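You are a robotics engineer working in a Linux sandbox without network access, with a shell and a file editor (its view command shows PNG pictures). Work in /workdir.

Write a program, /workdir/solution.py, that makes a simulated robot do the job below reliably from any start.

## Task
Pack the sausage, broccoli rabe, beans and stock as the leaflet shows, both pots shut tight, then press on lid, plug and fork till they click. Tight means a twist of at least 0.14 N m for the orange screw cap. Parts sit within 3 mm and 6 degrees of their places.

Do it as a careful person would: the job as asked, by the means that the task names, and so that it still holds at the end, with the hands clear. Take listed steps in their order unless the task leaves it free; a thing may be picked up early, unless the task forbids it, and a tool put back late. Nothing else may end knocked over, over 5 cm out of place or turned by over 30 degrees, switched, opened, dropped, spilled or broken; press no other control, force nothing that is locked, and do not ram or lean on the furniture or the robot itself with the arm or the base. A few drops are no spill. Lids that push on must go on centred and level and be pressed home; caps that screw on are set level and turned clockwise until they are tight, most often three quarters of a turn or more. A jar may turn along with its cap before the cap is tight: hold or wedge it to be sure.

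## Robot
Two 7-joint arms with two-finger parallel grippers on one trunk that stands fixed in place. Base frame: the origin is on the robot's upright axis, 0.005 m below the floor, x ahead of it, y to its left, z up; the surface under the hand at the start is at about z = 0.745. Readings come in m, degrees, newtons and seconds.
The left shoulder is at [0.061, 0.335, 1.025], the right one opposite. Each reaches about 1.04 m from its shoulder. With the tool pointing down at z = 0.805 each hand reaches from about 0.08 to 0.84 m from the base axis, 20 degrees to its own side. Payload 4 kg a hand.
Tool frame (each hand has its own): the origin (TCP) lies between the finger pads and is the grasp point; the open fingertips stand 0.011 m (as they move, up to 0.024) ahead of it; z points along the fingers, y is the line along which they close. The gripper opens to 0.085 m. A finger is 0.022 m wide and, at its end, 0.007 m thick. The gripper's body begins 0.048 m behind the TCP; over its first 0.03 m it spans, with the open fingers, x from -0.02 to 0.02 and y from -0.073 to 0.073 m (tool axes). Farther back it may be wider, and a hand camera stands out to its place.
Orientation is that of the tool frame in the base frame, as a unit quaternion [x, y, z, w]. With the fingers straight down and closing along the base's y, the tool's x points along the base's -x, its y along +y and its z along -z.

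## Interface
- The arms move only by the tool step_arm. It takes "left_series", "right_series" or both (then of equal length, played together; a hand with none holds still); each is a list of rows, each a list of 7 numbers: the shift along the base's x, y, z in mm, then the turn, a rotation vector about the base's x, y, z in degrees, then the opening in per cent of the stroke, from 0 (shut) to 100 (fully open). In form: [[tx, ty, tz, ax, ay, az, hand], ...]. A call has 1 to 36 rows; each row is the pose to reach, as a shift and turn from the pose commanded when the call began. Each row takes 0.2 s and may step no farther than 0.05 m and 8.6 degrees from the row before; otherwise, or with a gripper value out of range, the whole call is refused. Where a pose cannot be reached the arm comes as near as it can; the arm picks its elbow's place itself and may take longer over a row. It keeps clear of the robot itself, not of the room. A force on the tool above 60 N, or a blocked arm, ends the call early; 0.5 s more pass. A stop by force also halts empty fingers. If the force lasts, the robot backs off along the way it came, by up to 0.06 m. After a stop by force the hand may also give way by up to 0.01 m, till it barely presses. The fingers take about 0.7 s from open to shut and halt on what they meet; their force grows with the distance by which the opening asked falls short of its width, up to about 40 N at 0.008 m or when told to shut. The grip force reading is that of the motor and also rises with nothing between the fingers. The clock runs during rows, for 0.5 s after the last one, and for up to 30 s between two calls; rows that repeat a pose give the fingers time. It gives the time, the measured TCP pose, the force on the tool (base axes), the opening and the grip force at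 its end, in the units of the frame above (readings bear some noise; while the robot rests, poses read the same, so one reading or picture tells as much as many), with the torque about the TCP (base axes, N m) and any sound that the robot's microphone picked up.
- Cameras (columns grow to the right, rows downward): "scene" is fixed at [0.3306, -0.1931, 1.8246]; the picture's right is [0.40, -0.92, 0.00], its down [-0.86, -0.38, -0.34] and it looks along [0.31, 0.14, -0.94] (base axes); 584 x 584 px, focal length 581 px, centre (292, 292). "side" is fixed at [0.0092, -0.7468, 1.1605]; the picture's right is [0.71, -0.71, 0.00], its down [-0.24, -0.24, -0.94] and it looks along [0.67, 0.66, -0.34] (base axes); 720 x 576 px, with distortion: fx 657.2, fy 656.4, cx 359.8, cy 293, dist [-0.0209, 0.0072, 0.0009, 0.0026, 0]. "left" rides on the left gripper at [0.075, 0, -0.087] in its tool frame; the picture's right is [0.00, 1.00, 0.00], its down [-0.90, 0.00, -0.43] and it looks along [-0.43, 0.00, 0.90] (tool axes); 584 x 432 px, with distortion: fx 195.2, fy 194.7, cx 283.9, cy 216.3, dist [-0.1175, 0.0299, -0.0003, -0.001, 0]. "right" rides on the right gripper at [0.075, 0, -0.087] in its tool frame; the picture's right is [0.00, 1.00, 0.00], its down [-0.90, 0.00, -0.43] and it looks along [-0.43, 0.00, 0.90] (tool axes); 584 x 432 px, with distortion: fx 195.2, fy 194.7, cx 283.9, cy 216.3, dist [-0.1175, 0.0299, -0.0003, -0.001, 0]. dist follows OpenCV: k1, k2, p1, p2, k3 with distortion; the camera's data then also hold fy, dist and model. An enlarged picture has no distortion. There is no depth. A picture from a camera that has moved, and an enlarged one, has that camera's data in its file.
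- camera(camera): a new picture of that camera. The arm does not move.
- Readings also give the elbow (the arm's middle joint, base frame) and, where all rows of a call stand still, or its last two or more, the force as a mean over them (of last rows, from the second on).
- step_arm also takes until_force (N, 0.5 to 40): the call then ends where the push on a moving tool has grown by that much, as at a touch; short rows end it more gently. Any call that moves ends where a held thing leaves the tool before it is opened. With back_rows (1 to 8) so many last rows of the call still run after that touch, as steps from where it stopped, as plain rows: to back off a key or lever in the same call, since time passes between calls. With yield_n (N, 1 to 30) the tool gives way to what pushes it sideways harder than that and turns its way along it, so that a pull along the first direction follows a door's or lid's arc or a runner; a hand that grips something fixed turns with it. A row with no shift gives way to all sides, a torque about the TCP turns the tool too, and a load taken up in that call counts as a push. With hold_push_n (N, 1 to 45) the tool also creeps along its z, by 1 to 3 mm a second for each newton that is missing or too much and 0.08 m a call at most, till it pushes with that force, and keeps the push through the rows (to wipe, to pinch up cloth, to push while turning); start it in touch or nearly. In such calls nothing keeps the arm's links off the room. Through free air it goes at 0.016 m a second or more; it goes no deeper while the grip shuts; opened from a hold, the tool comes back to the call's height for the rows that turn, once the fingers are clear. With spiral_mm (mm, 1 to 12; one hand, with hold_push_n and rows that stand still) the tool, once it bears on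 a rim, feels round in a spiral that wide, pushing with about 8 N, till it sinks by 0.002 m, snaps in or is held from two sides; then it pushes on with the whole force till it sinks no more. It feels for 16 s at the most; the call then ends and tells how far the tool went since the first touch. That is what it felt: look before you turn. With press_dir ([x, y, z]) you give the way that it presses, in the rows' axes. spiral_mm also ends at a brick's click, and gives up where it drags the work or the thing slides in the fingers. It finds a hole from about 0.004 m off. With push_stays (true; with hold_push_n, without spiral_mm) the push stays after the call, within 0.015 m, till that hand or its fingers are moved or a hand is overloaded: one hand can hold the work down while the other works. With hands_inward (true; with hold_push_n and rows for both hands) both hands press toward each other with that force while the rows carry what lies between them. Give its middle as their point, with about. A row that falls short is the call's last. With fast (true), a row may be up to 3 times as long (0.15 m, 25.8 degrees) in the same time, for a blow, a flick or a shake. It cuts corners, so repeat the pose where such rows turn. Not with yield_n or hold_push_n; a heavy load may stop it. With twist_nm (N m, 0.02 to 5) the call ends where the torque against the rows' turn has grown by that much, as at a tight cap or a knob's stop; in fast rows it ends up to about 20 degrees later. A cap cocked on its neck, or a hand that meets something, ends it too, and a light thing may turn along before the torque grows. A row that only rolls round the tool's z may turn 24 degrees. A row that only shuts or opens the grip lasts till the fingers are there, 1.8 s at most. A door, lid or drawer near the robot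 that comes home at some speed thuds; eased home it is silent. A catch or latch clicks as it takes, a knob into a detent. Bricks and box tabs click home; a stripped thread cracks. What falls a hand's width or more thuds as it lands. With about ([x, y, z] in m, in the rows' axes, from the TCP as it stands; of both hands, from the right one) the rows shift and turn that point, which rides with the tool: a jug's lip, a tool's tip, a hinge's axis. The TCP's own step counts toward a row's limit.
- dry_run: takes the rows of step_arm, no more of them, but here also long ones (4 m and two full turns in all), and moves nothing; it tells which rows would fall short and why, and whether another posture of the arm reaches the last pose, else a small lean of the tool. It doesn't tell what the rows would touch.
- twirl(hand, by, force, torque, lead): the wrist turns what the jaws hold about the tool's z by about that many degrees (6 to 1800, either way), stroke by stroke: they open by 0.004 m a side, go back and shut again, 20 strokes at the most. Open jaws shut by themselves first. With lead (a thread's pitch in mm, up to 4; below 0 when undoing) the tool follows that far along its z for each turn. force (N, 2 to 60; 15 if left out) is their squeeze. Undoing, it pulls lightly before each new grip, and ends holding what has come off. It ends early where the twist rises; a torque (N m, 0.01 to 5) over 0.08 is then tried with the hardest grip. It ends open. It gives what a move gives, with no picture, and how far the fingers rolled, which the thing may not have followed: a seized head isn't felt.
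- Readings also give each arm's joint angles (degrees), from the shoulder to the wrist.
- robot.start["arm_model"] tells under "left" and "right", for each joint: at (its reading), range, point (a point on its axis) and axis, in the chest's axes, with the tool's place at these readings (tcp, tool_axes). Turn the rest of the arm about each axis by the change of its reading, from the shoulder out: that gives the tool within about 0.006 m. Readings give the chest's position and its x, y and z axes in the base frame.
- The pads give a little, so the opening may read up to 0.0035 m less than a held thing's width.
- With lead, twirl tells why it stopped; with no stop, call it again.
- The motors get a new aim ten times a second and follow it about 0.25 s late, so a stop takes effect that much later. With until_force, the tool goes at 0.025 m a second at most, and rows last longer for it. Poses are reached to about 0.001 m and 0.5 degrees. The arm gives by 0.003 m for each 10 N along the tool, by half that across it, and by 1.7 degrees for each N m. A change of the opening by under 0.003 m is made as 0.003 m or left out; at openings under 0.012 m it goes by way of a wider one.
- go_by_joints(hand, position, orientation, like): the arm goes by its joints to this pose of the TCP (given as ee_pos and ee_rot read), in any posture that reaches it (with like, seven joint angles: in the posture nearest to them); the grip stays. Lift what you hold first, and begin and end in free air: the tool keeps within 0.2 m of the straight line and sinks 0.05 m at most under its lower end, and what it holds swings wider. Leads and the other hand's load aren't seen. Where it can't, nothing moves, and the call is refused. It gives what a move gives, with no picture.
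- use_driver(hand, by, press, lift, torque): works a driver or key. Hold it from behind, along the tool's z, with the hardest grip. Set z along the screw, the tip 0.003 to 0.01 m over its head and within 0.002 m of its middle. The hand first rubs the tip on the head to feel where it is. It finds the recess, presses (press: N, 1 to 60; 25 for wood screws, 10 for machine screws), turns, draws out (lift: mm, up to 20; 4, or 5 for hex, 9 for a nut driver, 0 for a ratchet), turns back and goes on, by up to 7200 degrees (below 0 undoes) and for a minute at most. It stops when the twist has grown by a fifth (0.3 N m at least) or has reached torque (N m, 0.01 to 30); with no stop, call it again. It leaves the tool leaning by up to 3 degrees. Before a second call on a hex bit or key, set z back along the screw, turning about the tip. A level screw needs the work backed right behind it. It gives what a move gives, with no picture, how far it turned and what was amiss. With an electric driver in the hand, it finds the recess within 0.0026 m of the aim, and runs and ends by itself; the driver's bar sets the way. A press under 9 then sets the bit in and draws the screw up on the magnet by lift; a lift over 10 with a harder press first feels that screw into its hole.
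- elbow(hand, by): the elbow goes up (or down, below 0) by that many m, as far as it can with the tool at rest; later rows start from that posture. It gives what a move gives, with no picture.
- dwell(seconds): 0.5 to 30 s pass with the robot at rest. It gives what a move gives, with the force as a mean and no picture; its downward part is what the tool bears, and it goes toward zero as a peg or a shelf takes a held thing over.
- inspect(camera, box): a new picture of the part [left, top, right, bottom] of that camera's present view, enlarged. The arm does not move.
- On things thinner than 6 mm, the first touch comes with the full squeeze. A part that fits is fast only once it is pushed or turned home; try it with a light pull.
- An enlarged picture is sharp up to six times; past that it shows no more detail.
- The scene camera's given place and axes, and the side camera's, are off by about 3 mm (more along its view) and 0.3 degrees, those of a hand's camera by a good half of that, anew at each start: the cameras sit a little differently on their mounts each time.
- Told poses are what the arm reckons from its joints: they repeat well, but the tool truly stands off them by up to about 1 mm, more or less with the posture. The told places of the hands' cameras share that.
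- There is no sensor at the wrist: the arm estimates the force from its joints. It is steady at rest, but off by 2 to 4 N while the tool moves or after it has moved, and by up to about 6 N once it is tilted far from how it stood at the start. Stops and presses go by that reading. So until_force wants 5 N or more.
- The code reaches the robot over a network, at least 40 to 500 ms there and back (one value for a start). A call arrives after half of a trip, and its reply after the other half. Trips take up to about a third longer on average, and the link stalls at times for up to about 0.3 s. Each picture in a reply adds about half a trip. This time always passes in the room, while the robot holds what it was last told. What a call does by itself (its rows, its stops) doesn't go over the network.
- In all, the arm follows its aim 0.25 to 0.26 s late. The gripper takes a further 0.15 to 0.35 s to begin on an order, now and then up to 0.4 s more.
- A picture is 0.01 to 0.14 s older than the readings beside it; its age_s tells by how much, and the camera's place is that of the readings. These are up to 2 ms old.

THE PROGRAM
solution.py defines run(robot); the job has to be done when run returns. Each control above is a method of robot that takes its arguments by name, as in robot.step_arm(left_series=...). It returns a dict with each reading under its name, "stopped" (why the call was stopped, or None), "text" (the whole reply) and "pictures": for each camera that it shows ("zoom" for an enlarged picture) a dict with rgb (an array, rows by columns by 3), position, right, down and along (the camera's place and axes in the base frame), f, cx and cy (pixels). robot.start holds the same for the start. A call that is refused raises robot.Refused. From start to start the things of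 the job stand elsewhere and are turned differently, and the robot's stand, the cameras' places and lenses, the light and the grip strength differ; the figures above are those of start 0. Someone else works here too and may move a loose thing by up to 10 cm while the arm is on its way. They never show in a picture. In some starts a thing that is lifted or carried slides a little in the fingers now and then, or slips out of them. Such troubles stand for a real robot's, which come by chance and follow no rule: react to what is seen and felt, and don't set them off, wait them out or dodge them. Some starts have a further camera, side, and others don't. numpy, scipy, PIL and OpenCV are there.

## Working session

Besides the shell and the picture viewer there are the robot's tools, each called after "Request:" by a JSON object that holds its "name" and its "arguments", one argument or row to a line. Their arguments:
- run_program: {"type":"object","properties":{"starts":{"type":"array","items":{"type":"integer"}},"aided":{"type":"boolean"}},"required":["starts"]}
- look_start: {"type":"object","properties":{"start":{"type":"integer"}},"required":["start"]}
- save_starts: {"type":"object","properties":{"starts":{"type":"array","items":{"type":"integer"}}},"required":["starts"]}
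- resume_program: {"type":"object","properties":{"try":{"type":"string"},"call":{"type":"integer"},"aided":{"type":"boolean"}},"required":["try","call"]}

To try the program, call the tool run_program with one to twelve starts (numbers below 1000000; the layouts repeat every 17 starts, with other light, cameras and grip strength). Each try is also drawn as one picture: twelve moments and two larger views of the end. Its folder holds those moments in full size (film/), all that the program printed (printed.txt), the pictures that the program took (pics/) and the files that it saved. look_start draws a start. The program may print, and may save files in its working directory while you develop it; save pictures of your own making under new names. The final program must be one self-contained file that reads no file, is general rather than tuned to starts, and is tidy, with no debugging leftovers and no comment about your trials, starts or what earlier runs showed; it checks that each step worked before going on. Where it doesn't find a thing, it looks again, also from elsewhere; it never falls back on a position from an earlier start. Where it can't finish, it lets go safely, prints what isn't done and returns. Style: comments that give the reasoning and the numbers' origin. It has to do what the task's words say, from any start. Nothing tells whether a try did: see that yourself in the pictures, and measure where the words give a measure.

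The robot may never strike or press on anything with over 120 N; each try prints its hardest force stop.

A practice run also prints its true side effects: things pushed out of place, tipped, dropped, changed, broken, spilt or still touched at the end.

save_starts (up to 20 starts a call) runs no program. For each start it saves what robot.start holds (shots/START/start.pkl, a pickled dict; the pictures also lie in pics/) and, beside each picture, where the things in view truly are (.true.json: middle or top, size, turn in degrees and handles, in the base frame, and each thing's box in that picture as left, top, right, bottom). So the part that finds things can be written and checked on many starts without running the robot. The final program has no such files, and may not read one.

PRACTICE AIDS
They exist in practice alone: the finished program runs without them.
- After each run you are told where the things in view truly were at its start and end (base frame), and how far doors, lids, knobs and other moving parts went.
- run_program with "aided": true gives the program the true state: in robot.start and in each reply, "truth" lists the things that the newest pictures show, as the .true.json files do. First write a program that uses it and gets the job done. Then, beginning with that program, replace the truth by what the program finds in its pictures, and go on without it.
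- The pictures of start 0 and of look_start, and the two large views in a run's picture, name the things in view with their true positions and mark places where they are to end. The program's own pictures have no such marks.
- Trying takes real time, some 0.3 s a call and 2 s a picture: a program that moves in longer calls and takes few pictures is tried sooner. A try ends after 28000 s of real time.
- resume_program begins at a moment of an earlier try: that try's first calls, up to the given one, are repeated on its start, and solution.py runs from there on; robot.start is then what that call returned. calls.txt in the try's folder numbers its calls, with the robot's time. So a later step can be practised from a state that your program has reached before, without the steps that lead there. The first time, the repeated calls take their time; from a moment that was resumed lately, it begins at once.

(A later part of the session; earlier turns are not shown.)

```bash
cd /workdir; cat src/60_bench.py
```

```text
# ------------------------------------------------------------------------- the bench, and plans

@dataclass
class Grip:
    hold: Hold
    pose: np.ndarray        # the tool's, in the part's axes
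    cost: float = 0


@dataclass
class Plan:
    """A grip, and the poses in which the part is taken and left. These are turned so that the
    grip suits them, which makes no odds to a part that is round or alike at both ends."""
    cost: float
    arm: Arm
    grip: Grip
    take: np.ndarray
    leave: np.ndarray
    goal: np.ndarray        # where the part is to end, whichever way round
    then: "Plan" = None     # how the other hand goes on, if it takes the part over


@lru_cache(maxsize=None)
def grips(kind, placing):
    """The ways to hold a kind of part, the best first. The hand leans only about the line along
    which the jaws close, so that the pads stay flat on the part; it then pivots on the pads' lower
    corner. With the camera underneath it can't lean as far."""
    found = []
    for hold, pitch in itertools.product(HOLDS[kind], (0, -10, 10, -20, 20, -30, 30, -45, 45, -60)):
        corner = np.sign(pitch) * PAD_HALF
        hand = (shift(corner * (1 - abs(pitch) / 65), 0, hold.tip) @ turn(y=pitch) @ DOWN
                @ shift(-corner, 0, -tip_ahead(hold.width)))
        if abs(pitch) <= hold.pitch or not placing:
            found += [Grip(hold, shift(along, hold.aside) @ turn(z=hold.angle + end) @ hand,
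                           hold.cost + abs(pitch) / 5 + 2 * ((rank + 1) // 2))
                      for rank, along in enumerate(hold.shifts)
                      for end in range(0, kind.period or 1, 180)]
    return sorted(found, key=lambda grip: grip.cost)


@lru_cache(maxsize=None)
def symmetries(kind, leaving):
    """Costs and turns that leave a part as it was. A sausage may also be rolled a little, and a
    bundle stood on the edge of its foot, from where it falls flat."""
    rolls = [(0, np.eye(4))]
    if kind is SAUSAGE:
        rolls += [(abs(roll) / 4, shift(z=12.5) @ turn(x=roll) @ shift(z=-12.5))
                  for roll in (-7, 7, -14, 14)]
    if kind is BUNDLE and leaving:
        rolls += [(5, shift(z=2.7) @ turn(x=roll)) for roll in (-8, 8)]
    costs, turns = zip(*[(cost, turn(z=angle) @ roll) for cost, roll in rolls
                         for angle in range(0, 360, kind.period or 15)])
    return np.array(costs), np.array(turns)


def nearest(arms, pose):
    return min(arms, key=lambda arm: arm.polar(pose)[1])


class Bench:
    """What is known of the table and the things on it."""

    def __init__(self):
        self.level = 740.0      # the table top, until a hand camera has measured it
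        self.things = []        # all that is not packed, the box too
        self.packed = []        # places that are filled
        self.ghosts = []        # what the scene camera showed and a close look did not
        self.upset = False      # whether anything may have fallen or been moved by now
        self.overview = None    # the last scene picture with the arms out of the way

    def all(self, kind):
        return [thing for thing in self.things if kind in (thing.kind, thing.kind.upright)]

    @property
    def box(self):
        return self.all(BOX)[0]

    @property
    def top(self):
        """What a carried part has to pass over."""
        return self.level + max([RIM] + [place.pose[2, 3] + place.kind.height
                                         for place in self.packed])

    def wanted(self, kind):
        return sum(place.kind is kind and place not in self.packed for place in PLACES)

    def box_sign(self):
        """What shows where the box stands, and its pose on the box."""
        if not self.wanted(LID):
            return LID, shift(z=LID_TOP - 12.7)
        return BOX if self.wanted(DIVIDER) else DIVIDED_BOX, np.eye(4)

    def in_box(self, thing):
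        x, y, _ = apply(inv(self.box.pose), thing.pose[:3, 3])
        return thing.kind is not BOX and abs(x) < 126 and abs(y) < 88

    def move_box(self, pose):
        """Takes in the box's new pose; what lies in it or on it has gone along."""
        change = pose @ inv(self.box.pose)
        for thing in [self.box, *filter(self.in_box, self.things)]:
            thing.pose = change @ thing.pose

    def add(self, thing, eye):
        """Takes in a thing seen from afar. If it stands on something, it is nearer along the line
        of sight than it seemed."""
        if thing.kind in HOLDS and thing.kind not in (LID, DIVIDER):
            ground, sight = self.ground_round(thing), eye - thing.pose[:3, 3]
            rise = max(np.median(ground), ground.mean()) - self.level
            thing.pose = shift(*sight * rise / sight[2]) @ thing.pose
        thing.odd = self.upset or bool(thing.kind.upright)
        self.things.append(thing)

    def lose(self, thing, how):
        """Forgets where a thing is, and gives the setback to raise."""
        self.things.remove(thing)
        if not thing.examined:
            self.ghosts.append(thing)
        return Setback(f"the {thing.kind.name} {how}")

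    def haunted(self, thing):
        """Whether a close look has twice failed to find such a thing at its spot."""
        return sum(ghost.kind is thing.kind and apart(ghost.pose, thing.pose) < 15
                   for ghost in self.ghosts) > 1

    def misfit(self, thing, place):
        """How far a part is from a place, as a share of the task's 3 mm and 6 degrees. A sausage
        may roll 2.3 mm to a rail whatever is done, so that counts for less."""
        off = between(place.pose, inv(self.box.pose) @ thing.pose @ min(
            symmetries(thing.kind, False)[1][:360 // (thing.kind.period or 15)],
            key=lambda spin: -(thing.pose @ spin)[:3, 0] @ (self.box.pose @ place.pose)[:3, 0]))
        off *= [1, 0.7, 1, 0, 1, 1] if thing.kind is SAUSAGE else [1] * 5 + [thing.kind.period > 0]
        return max(norm(off[:2]) / 3, norm(off[3:]) / 6, (off[2] - place.proud) / 3,
                   90 / 6 * bool(thing.kind.upright))

    def others(self, but):
        contents = [Thing(place.kind, self.box.pose @ place.pose) for place in self.packed]
        return [thing for thing in self.things + contents if thing is not but]

    def mask(self, view, but=None):
        """Leaves all that is known out of a picture, but for what is under the box lid: something
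        may lie over that."""
        for thing in self.others(but):
            if thing in self.things or self.wanted(LID):
                view.cover(thing.kind, thing.pose)
        return view

    def clearance(self, points, others):
        """The least distance from the points to the other things, up to 30 mm."""
        least = 30.0
        for thing in others:
            local = apply(inv(thing.pose), points)
            low, high = thing.kind.bounds
            near = local[((local > low - least) & (local < high + least)).all(1)]
            if len(near):
                least = min(least, distance(near, thing.kind.solids).min())
                if least < -1:
                    break
        return least

    def ground(self, points, but):
        """The level of what lies under each point."""
        levels = np.full(len(points), self.level)
        for other in self.others(but):
            if other.kind in (BOARD, LID, BOX, RACK):
                base = other.kind.solids[0]
                over = distance(apply(inv(other.pose), points) * [1, 1, 0] + [0, 0, 1], [base]) < 0
                levels[over] = np.maximum(levels[over], other.pose[2, 3] + base[2] + base[5])
        return levels

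    def ground_round(self, thing):
        return self.ground(apply(thing.pose, thing.kind.shell * 1.1), thing)

    def bears(self, thing, kind, pose):
        """Whether a thing could rest so: flat on its ground, or else on or against something."""
        shell, slack = apply(pose, kind.shell), 5 + 4 * kind.rough
        height = min(shell[:, 2] - self.ground(apply(pose, kind.shell * 0.7), thing))
        return tilt(pose) < 60 and height > -slack and (
            height < slack and tilt(pose) < 12 or self.clearance(shell, self.others(thing)) < slack)

    def screens(self, kind):
        """What may hide a thing's outline from a hand camera."""
        if kind is DIVIDED_BOX:     # the food
            return [(self.box.pose, [block((-122, 122), (-85, 85), (0, 40))])]
        if kind in (BOX, LID, VENT_RING):
            return []
        return [(self.box.pose, WALLS)] + [
            (thing.pose, thing.kind.solids) for thing in self.others(None)
            if thing.kind is RACK or thing.kind is DIVIDER and thing not in self.things]

    def settle(self, views, thing, support):
        """Puts a thing exactly flat on known ground if it was measured as about so, or has
        nothing to lean on, and the pictures bear that out."""
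        kind, pose = thing.kind, thing.pose
        foot, sight = apply(pose, kind.shell[kind.shell[:, 2] == 0]), views[0].eye - pose[:3, 3]
        grounds = np.unique(self.ground_round(thing))
        props = [other for other in self.others(thing) if other.kind is not BOARD]
        alone = len(grounds) == 1 and self.clearance(foot, props) > 5 and tilt(pose) < 12
        if kind is DIVIDER or np.ptp(foot[:, 2]) > 8 / len(views) and not alone:
            return False
        for ground in grounds:
            if abs(max(pose[2, 3], grounds[0]) - ground) < 4 + 3 * kind.rough:
                flat = shift(*sight * (ground - pose[2, 3]) / sight[2]) @ levelled(pose)
                flat, borne = fit(views, kind, flat, FLAT, 4)
                if borne > support - 0.1 - kind.rough / 2:
                    thing.pose = flat
                    return True
        return False

    def recognise(self, views, thing):
        """Finds how a thing lies, in pictures from two sides. Where they leave it open, the
        plainer way counts."""
        was, part, found = thing.kind, thing.kind.upright or thing.kind, []
        for view, other in itertools.product(views, self.others(thing)):
            if other.kind.edges[0].colour in LOOKALIKES.get(part, [part.edges[0].colour]):
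                view.cover(other.kind, other.pose)
        fits, caution = (toppled, 0.1) if part.period or part is BUNDLE else (tumbled, 0.01)
        for kind, pose, support in fits(views, thing, self.level):
            if credible(views, kind, pose, support, 0.38) and self.bears(thing, kind, pose):
                odds = (support + np.mean([likeness(view, kind, pose) for view in views])
                        - caution * (tilt(pose) / 20 + bool(kind.upright)))
                found.append((odds, support, kind, pose))
        if not found:
            raise self.lose(thing, "is not where it was seen")
        _, support, kind, pose = max(found, key=lambda result: result[0])
        thing.kind, thing.pose, thing.odd, thing.examined = kind, pose, False, True
        if part is BUNDLE:
            thing.kind, thing.pose = bundle_posture(views, thing)
        if any(thing.kind.tips) or tilt(thing.pose) < 0.5:
            self.settle(views, thing, support)
        if (thing.kind is FORK and was is INVERTED[FORK]
                or thing.kind is BUNDLE and upside_down(views, thing.pose)):
            thing.kind = INVERTED[thing.kind]

    def room(self, tool, gap, others):
        """The hand's clearance. The table may come close, as its height is well known."""
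        points = apply(tool, hand_points(round(gap)))
        return -99 if points[:, 2].min() < self.level + 0.7 else self.clearance(points, others)

    def stance(self, arm, kind, grip, pose, others, leaving, spare):
        """(cost, stance) of the best way to have the part at a pose in this grip, or None.
        To take a part the jaws want more room, as its spot is less sure than its place."""
        hold, best = grip.hold, None
        gap = min(hold.free + (0 if leaving else 2), STROKE)
        sweeps = (0, -CAP_START / 2, -CAP_START) if leaving and kind is CAP else (0,)
        others = [other for other in others
                  if apart(other.pose, pose) < 170 + norm(other.kind.bounds[1][:2])]
        if not kind.period and tilt(pose) > 3:      # of a tipped one, start with its y level
            pose = pose @ turn(z=heading(pose[2, :2]))
        if kind is FALLEN[DIVIDER] and abs(pose[2, 1]) < 0.6:
            # Up to that slope, level jaws get it by its edges, at the height of the lower one.
            pose = shift(z=-23 * abs(pose[2, 1])) @ pose @ turn(x=-heading(pose[2, [2, 1]]))
            pose[2, 3] += max(self.level - apply(pose, kind.shell)[:, 2].min(), 0)
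        costs, turns = symmetries(kind, leaving)
        if kind.upright and tilt(pose @ kind.rest) < 1:     # it is being stood up
            costs, turns = symmetries(kind.upright, False)
            turns = kind.rest @ turns @ inv(kind.rest)
        tools = np.array([pose @ turns @ turn(z=sweep) @ grip.pose for sweep in sweeps])
        costs = (costs + np.abs(arm.twist(tools[0])) / 60
                 + np.maximum(norm(arm.wrist(tools[0]), axis=1) - 600, 0) / 60)
        if apart(arm.aim, pose) < 60:       # a hand that is there already should not swing round
            cos = (np.einsum("nij,ij->n", tools[0][:, :3, :3], arm.aim[:3, :3]) - 1) / 2
            costs = costs + np.minimum(np.degrees(np.arccos(np.clip(cos, -1, 1))) / 10, 4)
        for index in sorted(np.flatnonzero(arm.reaches(tools, HOVER, spare).all(0)),
                            key=costs.item):
            for drop in hold.drops if leaving else (0,):
                cost = costs[index] + drop / 2
                if best and cost >= best[0]:
                    break
                room = min(self.room(shift(z=drop) @ tool, gap, others) for tool in tools[:, index])
                cost += max((2 if leaving else 7) - room, 0)
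                if room > 0.3 and (not best or cost < best[0]) and self.room(
                        tools[0, index], hold.width, [] if leaving else others) > -0.5:
                    best = cost, shift(z=drop) @ pose @ turns[index]
        return best

    def plan(self, arms, thing, goal, placing, spare=6.0):
        """The best plan to bring a thing to a pose in one grip, or None."""
        others, best = self.others(thing), None
        for grip, arm in itertools.product(grips(thing.kind, placing), arms):
            if best and grip.cost >= best.cost:
                break
            take = self.stance(arm, thing.kind, grip, thing.pose, others, False, spare)
            leave = take and self.stance(arm, thing.kind, grip, goal, others, True, spare / 2)
            if leave and (not best or grip.cost + take[0] + leave[0] < best.cost):
                best = Plan(grip.cost + take[0] + leave[0], arm, grip, take[1], leave[1], goal)
        return best

    def bare(self, kind, pose):
        """Whether the scene picture shows table, board or a known part all round a thing's foot."""
        view = self.overview
        foot = apply(pose, kind.shell[::4] * (1 + 8 / kind.bounds[1] * [1, 1, 0]))
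        tones = view.tones(view.colours(foot[None]))[0]
        return ((np.maximum(WOOD.match(tones) * (foot[:, 2] > self.level + 6), BLUE.match(tones)) > 0.3)
                | view.under(view.covered, view.pixels(foot))).mean() > 0.95

    def spots(self, thing, kind):
        """(clearance, pose) for the free spots to set a thing down, on the table or the board."""
        if kind is LID:       # too large for those, but it lies well across the open box
            return [(30, self.box.pose @ shift(z=RIM) @ turn(z=angle))
                    for angle in (-45, 45, -90, 90, -135, 135)]
        if kind is DIVIDER:   # it stands nowhere but in its rack
            return [(30, rack.pose @ slot) for rack in self.all(RACK) for slot in IN_RACK
                    if all(apart(rack.pose @ slot, other.pose) > 15
                           for other in self.all(DIVIDER) if other is not thing)]
        others, found = self.others(thing), []
        for x, y, angle in grid(range(250, 800, 25), range(-550, 551, 25),
                                range(0, min(kind.period, 180) or 1, 45)):
            pose = shift(x, y, self.level) @ turn(z=angle + heading(thing.pose[:3, 0]))
            boards = [board for board in self.all(BOARD) if (np.abs(apply(
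                inv(board.pose) @ pose, kind.shell)) < BOARD.bounds[1] - 8)[:, :2].all()]
            pose = shift(z=BOARD.height * len(boards)) @ pose
            room = self.bare(kind, pose) and self.clearance(
                apply(pose, kind.shell), [other for other in others if other not in boards])
            if room > 10:
                found += [(room, pose @ turn(z=end)) for end in range(0, kind.period or 1, 180)]
        return found

    def refuge(self, arm, thing, grip):
        """Where a held thing can be put down: where it was taken, else on the nearest free spot.
        A divider would fall over anywhere but in its rack."""
        spots = sorted((spot for _, spot in self.spots(thing, thing.kind)),
                       key=lambda spot: apart(spot, thing.pose))
        ways = (self.stance(arm, thing.kind, grip, pose, self.others(thing), True, 0)
                for pose in [thing.pose] * (thing.kind is not DIVIDER) + spots[:60])
        return next(filter(None, ways), (0, thing.pose))[1]

    def relay(self, arms, thing, goal):
        """A plan that brings a thing to a free spot from which it can go on to its goal: for
        the other hand to take it, or for a new grip. A fallen part is stood up there, the hand
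        leaning one way to take it and the other to leave it; failing that, it is laid down so
        that it can be. The lid may have to be turned round by stages."""
        def awkward(spot):
            return max(abs(nearest(arms, end).polar(spot[1])[1] - 500)
                       for end in (thing.pose, goal)) - 8 * spot[0]

        def by_way_of(kind, onward):
            spots = [pose for _, pose in sorted(self.spots(thing, kind), key=awkward)]
            plans = []
            for spot in spots[:12] + spots[12::len(spots) // 80 * 2 + 1]:
                then = onward(Thing(kind, spot))
                first = then and self.plan(
                    arms, thing, spot if kind is thing.kind else spot @ inv(thing.kind.rest), False)
                if first:
                    first.cost += then.cost + 6
                    plans.append(first)
                    if len(plans) == 4:
                        break
            return min(plans, key=lambda plan: plan.cost, default=None)

        rest, kind = self.without(thing), thing.kind
        if kind in PASSED:
            return by_way_of(kind, lambda part: rest.plan_hand_over(arms, part, goal))
        plan = by_way_of(kind.upright or kind, lambda part: rest.plan(arms, part, goal, True, 12))
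        if not plan and kind.upright:
            return by_way_of(kind, lambda part: rest.plan(arms, part, part.pose @ inv(kind.rest),
                                                          False, 25))
        if not plan and kind is LID:
            return next(filter(None, (self.plan(arms, thing, spot, False)
                                      for _, spot in self.spots(thing, LID))), None)
        return plan

    def plan_hand_over(self, arms, thing, goal):
        """A plan to hold a fallen part out to the other hand, which brings it to its goal. Each
        hand leans to its side by half the turn that the part needs. They meet in front of the
        box, where the table is under them; the more they lean, the higher, for the forearms."""
        def ways(arm, kind, pose, leaving):
            found = ((grip, self.stance(arm, kind, grip, pose, others, leaving, 3))
                     for grip in grips(kind, True))
            return [Plan(grip.cost + way[0], arm, grip, way[1], way[1], goal) for grip, way
                    in itertools.islice(((grip, way) for grip, way in found if way), 6)]

        def room_between(*tools):
            one, other = (apply(tool, hand_points(round(plan.grip.hold.free + 8))[::3])
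                          for tool, plan in zip(tools, (first, then)))
            return KDTree(one).query(other, distance_upper_bound=20)[0].min()

        part, others, plans = thing.kind.upright, self.others(thing), []
        (x, y), half = self.box.pose[:2, 3], tilt(thing.kind.rest) / 2
        meeting = shift(min(x - 170, 520), np.clip(y, -120, 120), self.level + 60 + 2 * half)
        for giver, taker in (arms, arms[::-1]):
            firsts = ways(giver, thing.kind, thing.pose, False)
            for first, then, end in itertools.product(
                    firsts, firsts and ways(taker, part, goal, True), (0, 180)):
                askew = inv(first.take) @ thing.pose        # how it leans between the jaws
                slope = lean(askew[:3, 2])
                offer = meeting @ turn(x=-half * giver.outward) @ turn(z=end) @ turn(*-slope / 2)
                held = offer @ shift(*askew[:3, 3]) @ turn(*slope) @ thing.kind.rest
                tool = offer @ first.grip.pose
                if held[2, 2] < -0.1:       # on its side it looks alike either way up
                    held = held @ shift(z=part.height) @ turn(x=180)
                for spin in range(0, 360, part.period or 90) if tool[0, 0] > 0 else ():
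                    take = held @ turn(z=spin)
                    if giver.reaches(tool) and taker.reaches(take @ then.grip.pose, 0, 15):
                        room = min(room_between(tool, take @ then.grip.pose), 20)
                        cost = (first.cost + then.cost + 20 - room
                                + abs(taker.twist(take @ then.grip.pose)) / 30)
                        if room > 4:
                            plans.append(replace(first, cost=cost, leave=offer,
                                                 then=replace(then, take=take)))
        return min(plans, key=lambda plan: plan.cost, default=None)

    def way_out(self, arms, thing, arm, tool):
        """The shortest shift along its ground, with the tool on top of it, after which a thing
        that is hemmed in can be taken; else the one that gives it most room. What may roll goes
        lengthwise only. The rack is light enough to be pushed ahead a little, if it has to be."""
        def after(way):
            return [Thing(RACK, shift(*way * pushed) @ other.pose) if other.kind is RACK else other
                    for other in self.others(thing)]

        kind, shell = thing.kind, apply(shift(z=2) @ thing.pose, thing.kind.shell)
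        rolls = kind is SAUSAGE or kind.period and kind.upright and not kind.upright.period
        tight, ways = min(self.clearance(shell, self.others(thing)), 1) - 1.5, []
        for (far, pushed), side in itertools.product(
                ((15, 0), (30, 0), (50, 0), (15, 1), (30, 1), (STRAY, 1), (75, 0), (110, 0)),
                range(0, 360, 180 if rolls else 30)):
            way = apply(turn(z=heading(thing.pose[:3, 0]) + side), [far, 0, 0])
            end = shift(*way * 0.9) @ thing.pose
            flat = shift(z=self.level - end[2, 3]) @ levelled(end)
            if self.clearance(apply(flat, kind.shell), after(way)) > 0:     # it comes off its prop
                end = flat
            if (arm.reaches(shift(*way) @ tool)
                    and (self.in_box(thing) or far <= STRAY or self.bare(kind, end))
                    and not any(pushed and apart(shift(*way) @ rack.pose, rack.home) > STRAY + 4
                                for rack in self.all(RACK))
                    and all(self.clearance(shell + part, after(part)) > tight
                            and self.room(shift(*part) @ tool, 0, after(part)) > -1
                            for part in np.linspace(way, way / 4, 4))):
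                if any(self.stance(hand, kind, grip, end, after(way), False, 10)
                       for grip in grips(kind, True) for hand in arms):
                    return way
                ways.append((self.clearance(shell + way + [0, 0, 20], after(way)) - far / 10, way))
        return max(ways, key=lambda pair: pair[0], default=(0, None))[1]

    def choose(self, arms, places):
        """The next move toward filling one of these places: a thing, a plan, and the place,
        which is None if the thing only goes to a free spot for now. A part that lies astray in
        the box goes first, as it is in the others' way."""
        pairs = [(thing, place) for place in places for thing in self.all(place.kind)]
        moves = []
        for thing, place in [pair for pair in pairs if self.in_box(pair[0])] or pairs:
            goal = self.box.pose @ place.pose
            plan = (self.plan_hand_over(arms, thing, goal) if thing.kind in PASSED else
                    None if thing.kind.upright else self.plan(arms, thing, goal, True))
            cost = plan.cost if plan else 1000
            if self.in_box(thing) or thing.kind is DIVIDER:     # one isn't carried over the other
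                cost += apart(thing.pose, goal if self.in_box(thing) else self.box.pose) / 2
            moves.append((cost, thing, plan, place))
        _, thing, plan, place = min(moves, key=lambda move: move[0])
        # A bundle that leans can't be taken squarely enough, so it first goes on the flat.
        if plan and thing.kind is BUNDLE and tilt(thing.pose) > 0.5:
            plan.cost += 100
        if not plan or plan.cost > (100 if plan.then or self.in_box(thing) else 12):
            relay = self.relay(arms, thing, self.box.pose @ place.pose)
            if relay and (not plan or relay.cost < plan.cost):
                return thing, relay, None
        return thing, plan, place

    def plan_slide(self, arms, goal):
        """A plan to slide the box to a pose; its contents go along."""
        kind, on_box = self.box_sign()
        kind = LID if kind is LID else BOX
        take, leave = self.box.pose @ on_box, goal @ on_box
        others = [thing for thing in self.others(self.box) if thing.kind is not kind]
        plans = [Plan(grip.cost + abs(arm.twist(take @ grip.pose)) / 60, arm, grip, take, leave, goal)
                 for grip, arm in itertools.product(grips(kind, True), arms)
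                 if arm.reaches(np.array([take, leave]) @ grip.pose, HOVER, 4).all()
                 and self.room(take @ grip.pose, min(grip.hold.free + 8, STROKE), others) > 2]
        return min(plans, key=lambda plan: plan.cost, default=None)

    def without(self, thing):
        bench = copy.copy(self)
        bench.things = [other for other in self.things if other is not thing]
        return bench

    def effort(self, arms, box):
        """What the remaining work in and right beside the box would cost, were it to stand there.
        What can't be got at counts 100."""
        def cost_of(part, arms, others, leaving):
            return next((grip.cost + way[0] for grip in grips(part.kind, True)
                         for arm in arms if (way := self.stance(
                             arm, part.kind, grip, part.pose, others, leaving, 5))), 100)

        others = self.all(LEAFLET) + [Thing(BOX, box)]
        total = sum(cost_of(part, arms, others + self.all(BOARD), False)
                    for part in self.all(DIVIDER) + self.all(SAUSAGE) + self.all(FORK)
                    if not self.in_box(part)
                    and self.clearance(apply(part.pose, part.kind.shell), others) < 25)
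        for place in PLACES:
            part = Thing(place.kind, box @ place.pose)
            if place not in self.packed:
                total += cost_of(part, arms, others, True)
            others.append(part)
        return total

    def handier(self, arms):
        """A pose nearer the robot to which the box can slide so that more of its places come
        within reach, or None. Short slides are preferred: they need not be undone."""
        box = self.box
        best = (self.effort(arms, box.pose) - 50, None)
        if best[0] < 50:
            return None
        others = [thing for thing in self.things if thing is not box]
        for far, side, angle in grid((25, 42, 70, 100), (0, -30, 30, -60, 60, -135, 135, 180),
                                     (0, -10, 10, -22, 22)):
            way = np.r_[apply(turn(z=heading(-box.pose[:2, 3]) + side), [far, 0, 0]), 0, 0, angle]
            if all(self.clearance(apply(moved(box.pose, way * share), BOX.shell), others) > 7 * share
                   for share in (1, 0.65, 0.3)) and self.plan_slide(arms, moved(box.pose, way)):
                pose = moved(box.pose, way)
                cost = self.effort(arms, pose) + abs(angle) / 3 + 25 * (far > STRAY)
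                best = min(best, (cost, pose), key=lambda pair: pair[0])
        return best[1]
```

```bash
cd /workdir; cat src/20_parts.py
```

```text
# --------------------------------------------------------------------------------------- parts

@dataclass(frozen=True)
class Colour:
    """A wedge in the plane of log(red / green) and log(blue / green). Shade and gloss move a
    colour along the ray from grey, so the wedge lies on that ray. Light is log(green) against
    the table's. The figures are read off pictures of the parts."""
    hue: float
    strength: tuple
    light: tuple = (-9, 9)
    spread: float = 0.1
    gloss: float = 0.0      # how much paler it may be where a lamp is mirrored in it
    aside: float = 0.0      # how far the ray passes grey by, as when one channel saturates

    def match(self, tones):
        cos, sin = np.cos(np.radians(self.hue)), np.sin(np.radians(self.hue))
        along = tones[..., 0] * cos + tones[..., 1] * sin
        across = np.abs(tones[..., 1] * cos - tones[..., 0] * sin - self.aside)
        width = 0.05 + self.spread * np.abs(along)
        palest = self.strength[0] - self.gloss * np.clip(tones[..., 2] * 4 - 1.2, 0, 1)
        inside = np.minimum.reduce([along - palest, self.strength[1] - along,
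                                    width - across]) / (0.8 * width)
        lit = np.minimum(tones[..., 2] - self.light[0], self.light[1] - tones[..., 2]) / 0.3
        return np.float32(np.clip(0.5 + np.minimum(inside, lit), 0, 1))


BLUE = Colour(146, (0.065, 0.24))
CREAM = Colour(297, (0.02, 0.28), (-0.8, 9))
PAPER = Colour(300, (0.02, 0.17), (-0.5, 9))
WOOD = Colour(303, (0.28, 0.85), (-0.45, 9))
TEAL = Colour(183, (0.22, 1.3), spread=0.25)
BROWN = Colour(321, (0.32, 0.85), (-1.4, 0.2))
LEAF = Colour(250, (0.19, 2.0), (-9, 0.35), spread=0.27)
BEIGE = Colour(296, (0.15, 0.45), (-0.7, 9))
YELLOW = Colour(289, (0.30, 1.6), gloss=0.16)
GREEN = Colour(237, (0.30, 1.3))
ORANGE = Colour(284, (0.48, 1.8), spread=0.07, aside=0.40)
RED = Colour(352, (0.45, 1.6), spread=0.15)
GREY = Colour(146, (-0.06, 0.06), (-9, -0.1))
DARK = Colour(300, (-1, 1), (-9, -0.1), spread=2)


@dataclass(frozen=True, eq=False)
class Edge:
    """The outline of some convex pieces taken together. The colour lies inside it, or round it
    for a 'window'. A 'rim' is brighter than what lies outside it. A 'line' is brighter than both
    sides, and a 'crease' is any change; these are too faint to get near by. A 'face' is a crease
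    round a disc that shows only from the side from which its points run anticlockwise. A 'patch'
    has edges of its own inside, so only its colour tells where it ends."""
    colour: Colour
    pieces: list
    sort: str = "body"

    def faces(self, eye):
        a, b, c = self.pieces[0][:3]
        return self.sort != "face" or np.cross(b - a, c - b) @ (eye - a) > 0


FAINT = ("line", "crease", "face")


@dataclass(frozen=True, eq=False)
class Kind:
    """A sort of thing, with its origin under its middle. All sizes are measured in pictures."""
    name: str
    edges: list
    solids: list
    period: int = 0         # the turn after which it looks the same again; 0 if it is round
    rough: float = 0.2      # how far its outline may stray from the model
    marks: list = None      # edges that tell its two ends apart
    tips: tuple = (1, 1)    # whether its outline shows a tilt about its length, and its width
    whole: list = None      # its edges in full, for when it may lie anyhow
    upright: "Kind" = None  # for a part that has fallen over: the part,
    rest: np.ndarray = None     # and its pose as it lies

    @cached_property
    def points(self):
        return np.vstack([piece for edge in self.edges for piece in edge.pieces])

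    @cached_property
    def shell(self):
        """Points all round the solids, no more than some 15 mm apart."""
        points = []
        for x, y, z, half_x, half_y, half_z, corner in self.solids[:5]:
            loop = cv2.convexHull(np.float32(slab(half_x, half_y, corner, 0)[:, :2]))[:, 0]
            for a, b in zip(loop, np.roll(loop, -1, axis=0)):
                for at in np.linspace(a, b, int(norm(b - a) / 15) + 1, endpoint=False):
                    points += [(x + at[0], y + at[1], z + up * half_z) for up in (-1, 1)]
        return np.array(points)

    @cached_property
    def bounds(self):
        solids = np.array(self.solids)
        return (solids[:, :3] - solids[:, 3:6]).min(0), (solids[:, :3] + solids[:, 3:6]).max(0)

    @property
    def height(self):
        return self.bounds[1][2]

    def fallen(self, rest, period, tips=(0, 1)):
        laid = [Edge(edge.colour, [apply(rest, piece) for piece in edge.pieces], edge.sort)
                for edge in self.whole or self.edges]
        x, y, z = np.sort(apply(rest, self.shell), axis=0)[[0, -1]].T
        solid = block(x, y, (0, z[1]), 0 if period else x[1])
        return Kind(self.name, laid, [solid], period, self.rough, None, tips, None, self, rest)


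@dataclass(eq=False)
class Thing:
    kind: Kind
    pose: np.ndarray
    odd: bool = False       # it may lie anyhow, so it has to be looked at from two sides
    examined: bool = False  # and that has been done
    clicked: bool = False
    jammed: bool = False    # it was pressed and did not click, so it has to be set anew
    corrections: int = 0    # how often it was to be set right in its place
    home: np.ndarray = None     # where it stood before the robot moved it out of the way


def capsule(radius, half_length):
    levels = [(radius * np.cos(angle), end * (half_length - radius + radius * np.sin(angle)))
              for end in (-1, 1) for angle in np.radians([0, 20, 40, 60, 80])]
    return apply(turn(y=90), rings(*levels, count=24))


# The box's x points to its pot end and its y to the bean side; the lid's axes are the same.
LANES = (-54, 0, 54)
SLOTS = (-14.9, 52.6)
BEAN_RING, STOCK_RING, VENT = (88.8, 40), (88.8, -42), (-70, 45)
FLOOR, RIM, LID_TOP = 4.0, 56.0, 60.7

WALLS = ([block((-126, 126), (y * 85.2, y * 88), (0, RIM)) for y in (-1, 1)]
         + [block((x * 123.2, x * 126), (-88, 88), (0, RIM)) for x in (-1, 1)])
FITTINGS = ([block((-106, -34), (lane + y * 14.3, lane + y * 16.7), (0, 13))
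             for lane in LANES for y in (-1, 1)]
            + [block((-8.5, 46.5), (y * 25.8, y * 28.2), (0, 13)) for y in (-1, 1)]
            + [block((x - 6.5, x + 6.5), (y * 79, y * 86), (0, 49)) for x in SLOTS for y in (-1, 1)]
            + [drum(28.4, (0, 11.3), BEAN_RING), drum(25, (0, 11.3), STOCK_RING)])

BOX = Kind("box",
           [Edge(CREAM, [slab(125.7, 87.7, 4, 4, 55.7)], "rim")],
           [block((-126, 126), (-88, 88), (0, FLOOR))] + WALLS + FITTINGS, 360,
           marks=[Edge(CREAM, [rings((28.4, 11.3), at=BEAN_RING),
                               rings((25, 11.3), at=STOCK_RING)], "rim")])
DIVIDER = Kind("divider", [Edge(TEAL, [slab(83.8, 2, 0.8, 0.5, 45.5)])],
               [block((-84, 84), (-2, 2), (0, 46))], 180, tips=(0, 1))
SAUSAGE = Kind("sausage", [Edge(BROWN, [capsule(13.1, 47.8) + [0, 0, 12.5]])],
               [block((-47, 47), (-12, 12), (0, 25), 10)], 180, 0.6, tips=(0, 1))
STEMS = ((18.7, 4.8), (19.9, 13.6), (17.6, 23.4))
BUNDLE = Kind("broccoli rabe", [Edge(LEAF, [rings(*STEMS)], "patch")],
              [drum(20, (0, 28))], rough=0.8, tips=(0, 0),
              whole=[Edge(LEAF, [rings((13, 0), *STEMS, (11, 28))], "patch")])
# The pots are clear: what shows is their filling, and the bean pot's rim as a faint line.
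BEANS = Kind("bean pot",
             [Edge(BEIGE, [rings((24, 0.7), (23.3, 29.1))]), Edge(BEIGE, [rings((25, 36))], "line")],
             [drum(25.5, (0, 36))], rough=0.3)
FILLING = rings((20.4, 1), (20.4, 29))
STOCK = Kind("stock pot", [Edge(YELLOW, [rings((20.2, 28.8))], "patch")],
             [drum(21, (0, 30)), drum(17.3, (30, 44))], rough=0.4,
             whole=[Edge(YELLOW, [FILLING]),
                    Edge(YELLOW, [FILLING, rings((17.3, 30), (17.3, 44))], "crease")])


def pot_lid(name, colour, radius, hollow, *levels):
    """Its outline hardly changes with a tilt; that shows in where its top or its hollow lies."""
    body = Edge(colour, [rings(*levels)])
    faces = [Edge(colour, [face], "face") for face in (rings(levels[-1]), rings((hollow, 0))[::-1])]
    return Kind(name, [body], [drum(radius, (0, 15))], whole=[body, *faces])


POT_LID = pot_lid("green lid", GREEN, 28.5, 25.6, (28.4, 0), (28.4, 13.2), (26.6, 15))
CAP = pot_lid("orange cap", ORANGE, 21, 17.8, (21, 0.6), (21.3, 9), (19.9, 14.8))
VENT_RING = Kind("vent", [Edge(Colour(175, (0.15, 1.3), spread=0.3), [rings((8.8, 12.7), at=VENT)])],
                 [])
LID = Kind("box lid",
           [Edge(TEAL, [slab(129.3, 91.3, 2, 0, 10.5)]),
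            Edge(TEAL, [slab(118.5, 80.5, 0.1, 12.7)], "window")],
           [block((-130, 130), (-92, 92), (0, 12.7)), block((-40, 40), (-7, 7), (0, 34))]
           + [block((x - 4, x + 4), (y - 2, y + 2), (0, 24)) for x in (-40, 20) for y in (-43, -61)],
           360, marks=VENT_RING.edges)
PLUG = Kind("plug",
            [Edge(RED, [rings((8.9, 3.5), (8.9, 7.5)), rings((6.9, 8), (6.9, 17.1), (5, 20))],
                  "patch")],
            [drum(9, (0, 20))])
FORK = Kind("fork",
            [Edge(GREY, [grid((-69.8, 24), (-6.7, 6.7), (1.5, 11)),
                         grid((23.9, 69.7), (-10.7, 10.7), (5.5, 7.5))])],
            [block((-70, 22), (-7, 7), (0, 13)), block((22, 70), (-11, 11), (0, 8))],
            360, 0.3, tips=(0, 1))
# The rack is a plate with two pairs of rails. From afar it is known by the dividers in it.
IN_RACK = (shift(0, -20, 5), shift(0, 20, 5))
RACK = Kind("rack",
            [Edge(WOOD, [slab(50, 31.5, 0.5, 0, 5)]
                  + [apply(slot, slab(50, 8, 0.5, 0, 15)) for slot in IN_RACK])],
            [block((-51, 51), (-32, 32), (0, 5))]
            + [block((-51, 51), (y - 8, y + 8), (0, 20)) for y in (-20, 20)], 180, 0.4)
FULL_RACK = Kind("rack", [Edge(TEAL, [apply(slot, DIVIDER.points) for slot in IN_RACK])],
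                 RACK.solids, 180)
# The leaflet leans back by 30 degrees; its origin is at its foot, and steps stand in for it.
LEAFLET = Kind("leaflet",
               [Edge(PAPER, [apply(shift(z=3) @ turn(y=30), grid([0], (-210, 210), (0, 300)))])],
               [block((z * 0.577, 170), (-210, 210), (0, z + 20)) for z in range(0, 260, 20)],
               360, 2.0)
BOARD = Kind("board", [Edge(WOOD, [slab(104, 98, 3, 0, 12)])],
             [block((-104, 104), (-98, 98), (0, 12))], 180, 1.2)
RING = Kind("wooden ring", [Edge(WOOD, [rings((16, 0), (16, 10))])], [drum(16, (0, 12))])
FOOD = (SAUSAGE, BUNDLE)
LOOKALIKES = {BUNDLE: (LEAF, GREEN), POT_LID: (LEAF, GREEN)}

# How parts lie once they have fallen over. The plug rests on its flange and its knob. Which end
# of a pot is the open one shows by the clear stretch beyond its filling.
FALLEN = {kind.upright: kind for kind in (
    DIVIDER.fallen(shift(0, 23, 2) @ turn(x=90), 180, (1, 1)),
    FORK.fallen(turn(y=-2.4) @ shift(0, 6.5, 10) @ turn(x=90), 360),
    BUNDLE.fallen(shift(-14, 0, 19) @ turn(y=90), 360, (0, 0)),
    PLUG.fallen(shift(z=7.8) @ turn(y=99) @ shift(z=-11), 360),
    POT_LID.fallen(shift(-7.5, 0, 28.5) @ turn(y=90), 360),
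    CAP.fallen(shift(-7.5, 0, 21) @ turn(y=90), 360),
    BEANS.fallen(shift(-15, 0, 24.7) @ turn(y=88), 360),
    STOCK.fallen(shift(-15, 0, 21) @ turn(y=91), 360))}
INVERTED = {kind: kind.fallen(shift(z=kind.height) @ turn(x=180), kind.period, kind.tips)
            for kind in (BUNDLE, BEANS, STOCK, POT_LID, CAP, FORK)}
# One hand can't turn these upright, so they are passed to the other.
PASSED = (FALLEN[DIVIDER], FALLEN[FORK], *INVERTED.values())


def postures(kind):
    """The kinds as which a part may be met with, as far as their outlines differ."""
    kind = kind.upright or kind
    return [kind, FALLEN[kind]] if kind in FALLEN else [kind]


@dataclass(frozen=True)
class Hold:
    """A way to hold a kind of part."""
    tip: float              # height of the fingertips over the part's foot
    width: float            # what the jaws read on it
    squeeze: float          # the opening asked for; food dents from 7 N, and 2 mm short gives 6
    free: float             # the least opening that lets it go
    shifts: tuple = (0,)    # where along the pads the part may be taken, the best first
    pitch: float = 45       # how far the hand may lean when it puts the part in its place
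    drops: tuple = (0,)     # from how high it may be let go, where the fingers lack room
    aside: float = 0        # how far off the part's middle the jaws meet
    angle: float = 0        # the pads' turn from the part's length
    feel: float = 0         # how much deeper the fingers go if they meet no ground
    cost: float = 0


HOLDS = {
    DIVIDER: [Hold(tip, 3, 0, 12, (0, -25, 25), cost=cost) for tip, cost in ((26, 0), (36, 12))],
    # Right beside the board a sausage can only be taken at half its height.
    SAUSAGE: [Hold(tip, 24, 22, 29, (0, -12, 12, -24, 24), drops=(0, 3, 5, 7, 10, 14), cost=cost)
              for tip, cost in ((7, 0), (13, 12))],
    BUNDLE: [Hold(15, 37.5, 35, 42, drops=(0, 2, 4, 7))],
    BEANS: [Hold(24, 50, 46, 55, pitch=30)],
    STOCK: [Hold(33, 34, 29, 41, pitch=30)],
    POT_LID: [Hold(3, 57, 52, 61, pitch=30)],
    CAP: [Hold(3, 41.5, 35, 46, pitch=20)],
    LID: [Hold(15.5, 13, 0, 22), Hold(15.5, 79, 60, 85, angle=90, cost=8)],     # by its handle
    PLUG: [Hold(9.5, 13, 0, 20)],
    FORK: [Hold(2.5, 13, 0, 20, (-20,))],       # there the fingers come down between the clips
    BOX: [Hold(38, 2, 0, 12, (18, -70, 90), 30, aside=y) for y in (-86.5, 86.5)],  # by a wall
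    # What is to be passed on is held so that the other hand has room: the fork by its head.
    FALLEN[DIVIDER]: [Hold(3, 44, 30, 49, (-45, 45, -65, 65, -77, 77), 20, feel=9)],
    FALLEN[FORK]: [Hold(6, 2, 0, 16, (38,))],
    INVERTED[FORK]: [Hold(2.5, 21, 0, 28, (35,))],
    INVERTED[BUNDLE]: [Hold(10, 37.5, 35, 42)],
    INVERTED[BEANS]: [Hold(22, 48.5, 44, 55)],
    INVERTED[STOCK]: [Hold(30, 41.5, 36, 47)],
    # Where the jaws have no room round a pot's lid, they take it by its wall or by its faces.
    INVERTED[POT_LID]: [Hold(3, 57, 52, 61), Hold(6, 4, 0, 14, aside=26, cost=15)],
    INVERTED[CAP]: [Hold(3, 41.5, 35, 46), Hold(6, 5, 0, 14, aside=17.5, cost=15)],
    FALLEN[POT_LID]: [Hold(13.5, 57, 52, 61, (6,)), Hold(44, 14.5, 9, 24, angle=90, cost=15)],
    FALLEN[CAP]: [Hold(6, 41.5, 35, 46, (6,)), Hold(29, 14.5, 9, 24, angle=90, cost=15)],
    FALLEN[BUNDLE]: [Hold(9, 37.5, 35, 42, (4,)), Hold(13, 28, 26, 36, angle=90, cost=15)],
    FALLEN[BEANS]: [Hold(13, 49.5, 45, 55, (7,))],
    FALLEN[STOCK]: [Hold(9, 41.5, 36, 47, (4,))],
    FALLEN[PLUG]: [Hold(1.6, 14, 0, 22, (8,))],
}


@dataclass(frozen=True, eq=False)
class Place:
    """Where a part ends, in the box's axes."""
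    kind: Kind
    pose: np.ndarray
    proud: float = 3.0      # how much higher it may stand once it has entered its seat
    push: float = 0.0       # the first push on a part that clicks home


# The leaflet's steps in their order. Within a step the order is free.
STEPS = [
    [Place(DIVIDER, shift(x, 0, FLOOR) @ turn(z=90)) for x in SLOTS],
    [Place(SAUSAGE, shift(-70, lane, FLOOR)) for lane in LANES],
    [Place(BUNDLE, shift(18.8, lane, FLOOR)) for lane in LANES],
    [Place(BEANS, shift(*BEAN_RING, FLOOR)), Place(STOCK, shift(*STOCK_RING, FLOOR))],
    [Place(POT_LID, shift(*BEAN_RING, 30), 4.5, 18), Place(CAP, shift(*STOCK_RING, 37.5), 6.5)],
    [Place(LID, shift(z=LID_TOP - 12.7), 2.7, 30)],
    [Place(PLUG, shift(*VENT, LID_TOP - 3.5), 2.5, 20)],
    [Place(FORK, shift(10, -52, LID_TOP), 6.0, 22)],
]
PLACES = [place for step in STEPS for place in step]

# From close by a camera often sees only the box's long sides; the dividers then fix the rest.
DIVIDED_BOX = Kind("box", BOX.edges + [Edge(TEAL, [apply(place.pose, DIVIDER.points)])
                                       for place in STEPS[0]], BOX.solids, 360)

HOVER = 60.0        # the hand looks at a part, and comes down on it, from this far above
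CAP_START = 40.0    # the cap's first turn, in the jaws; there is no room for them to go round
ON_CAP = 18.0       # the opening at which both fingertips stand on the cap's top
STRAY = 45.0        # how far the box may end from where it stood; the task allows 50
NEAR_ENOUGH = 0.7   # share of the allowed offset; the rest is for the error in measuring it
TIGHT = 0.16        # N m; the task asks for 0.14
```

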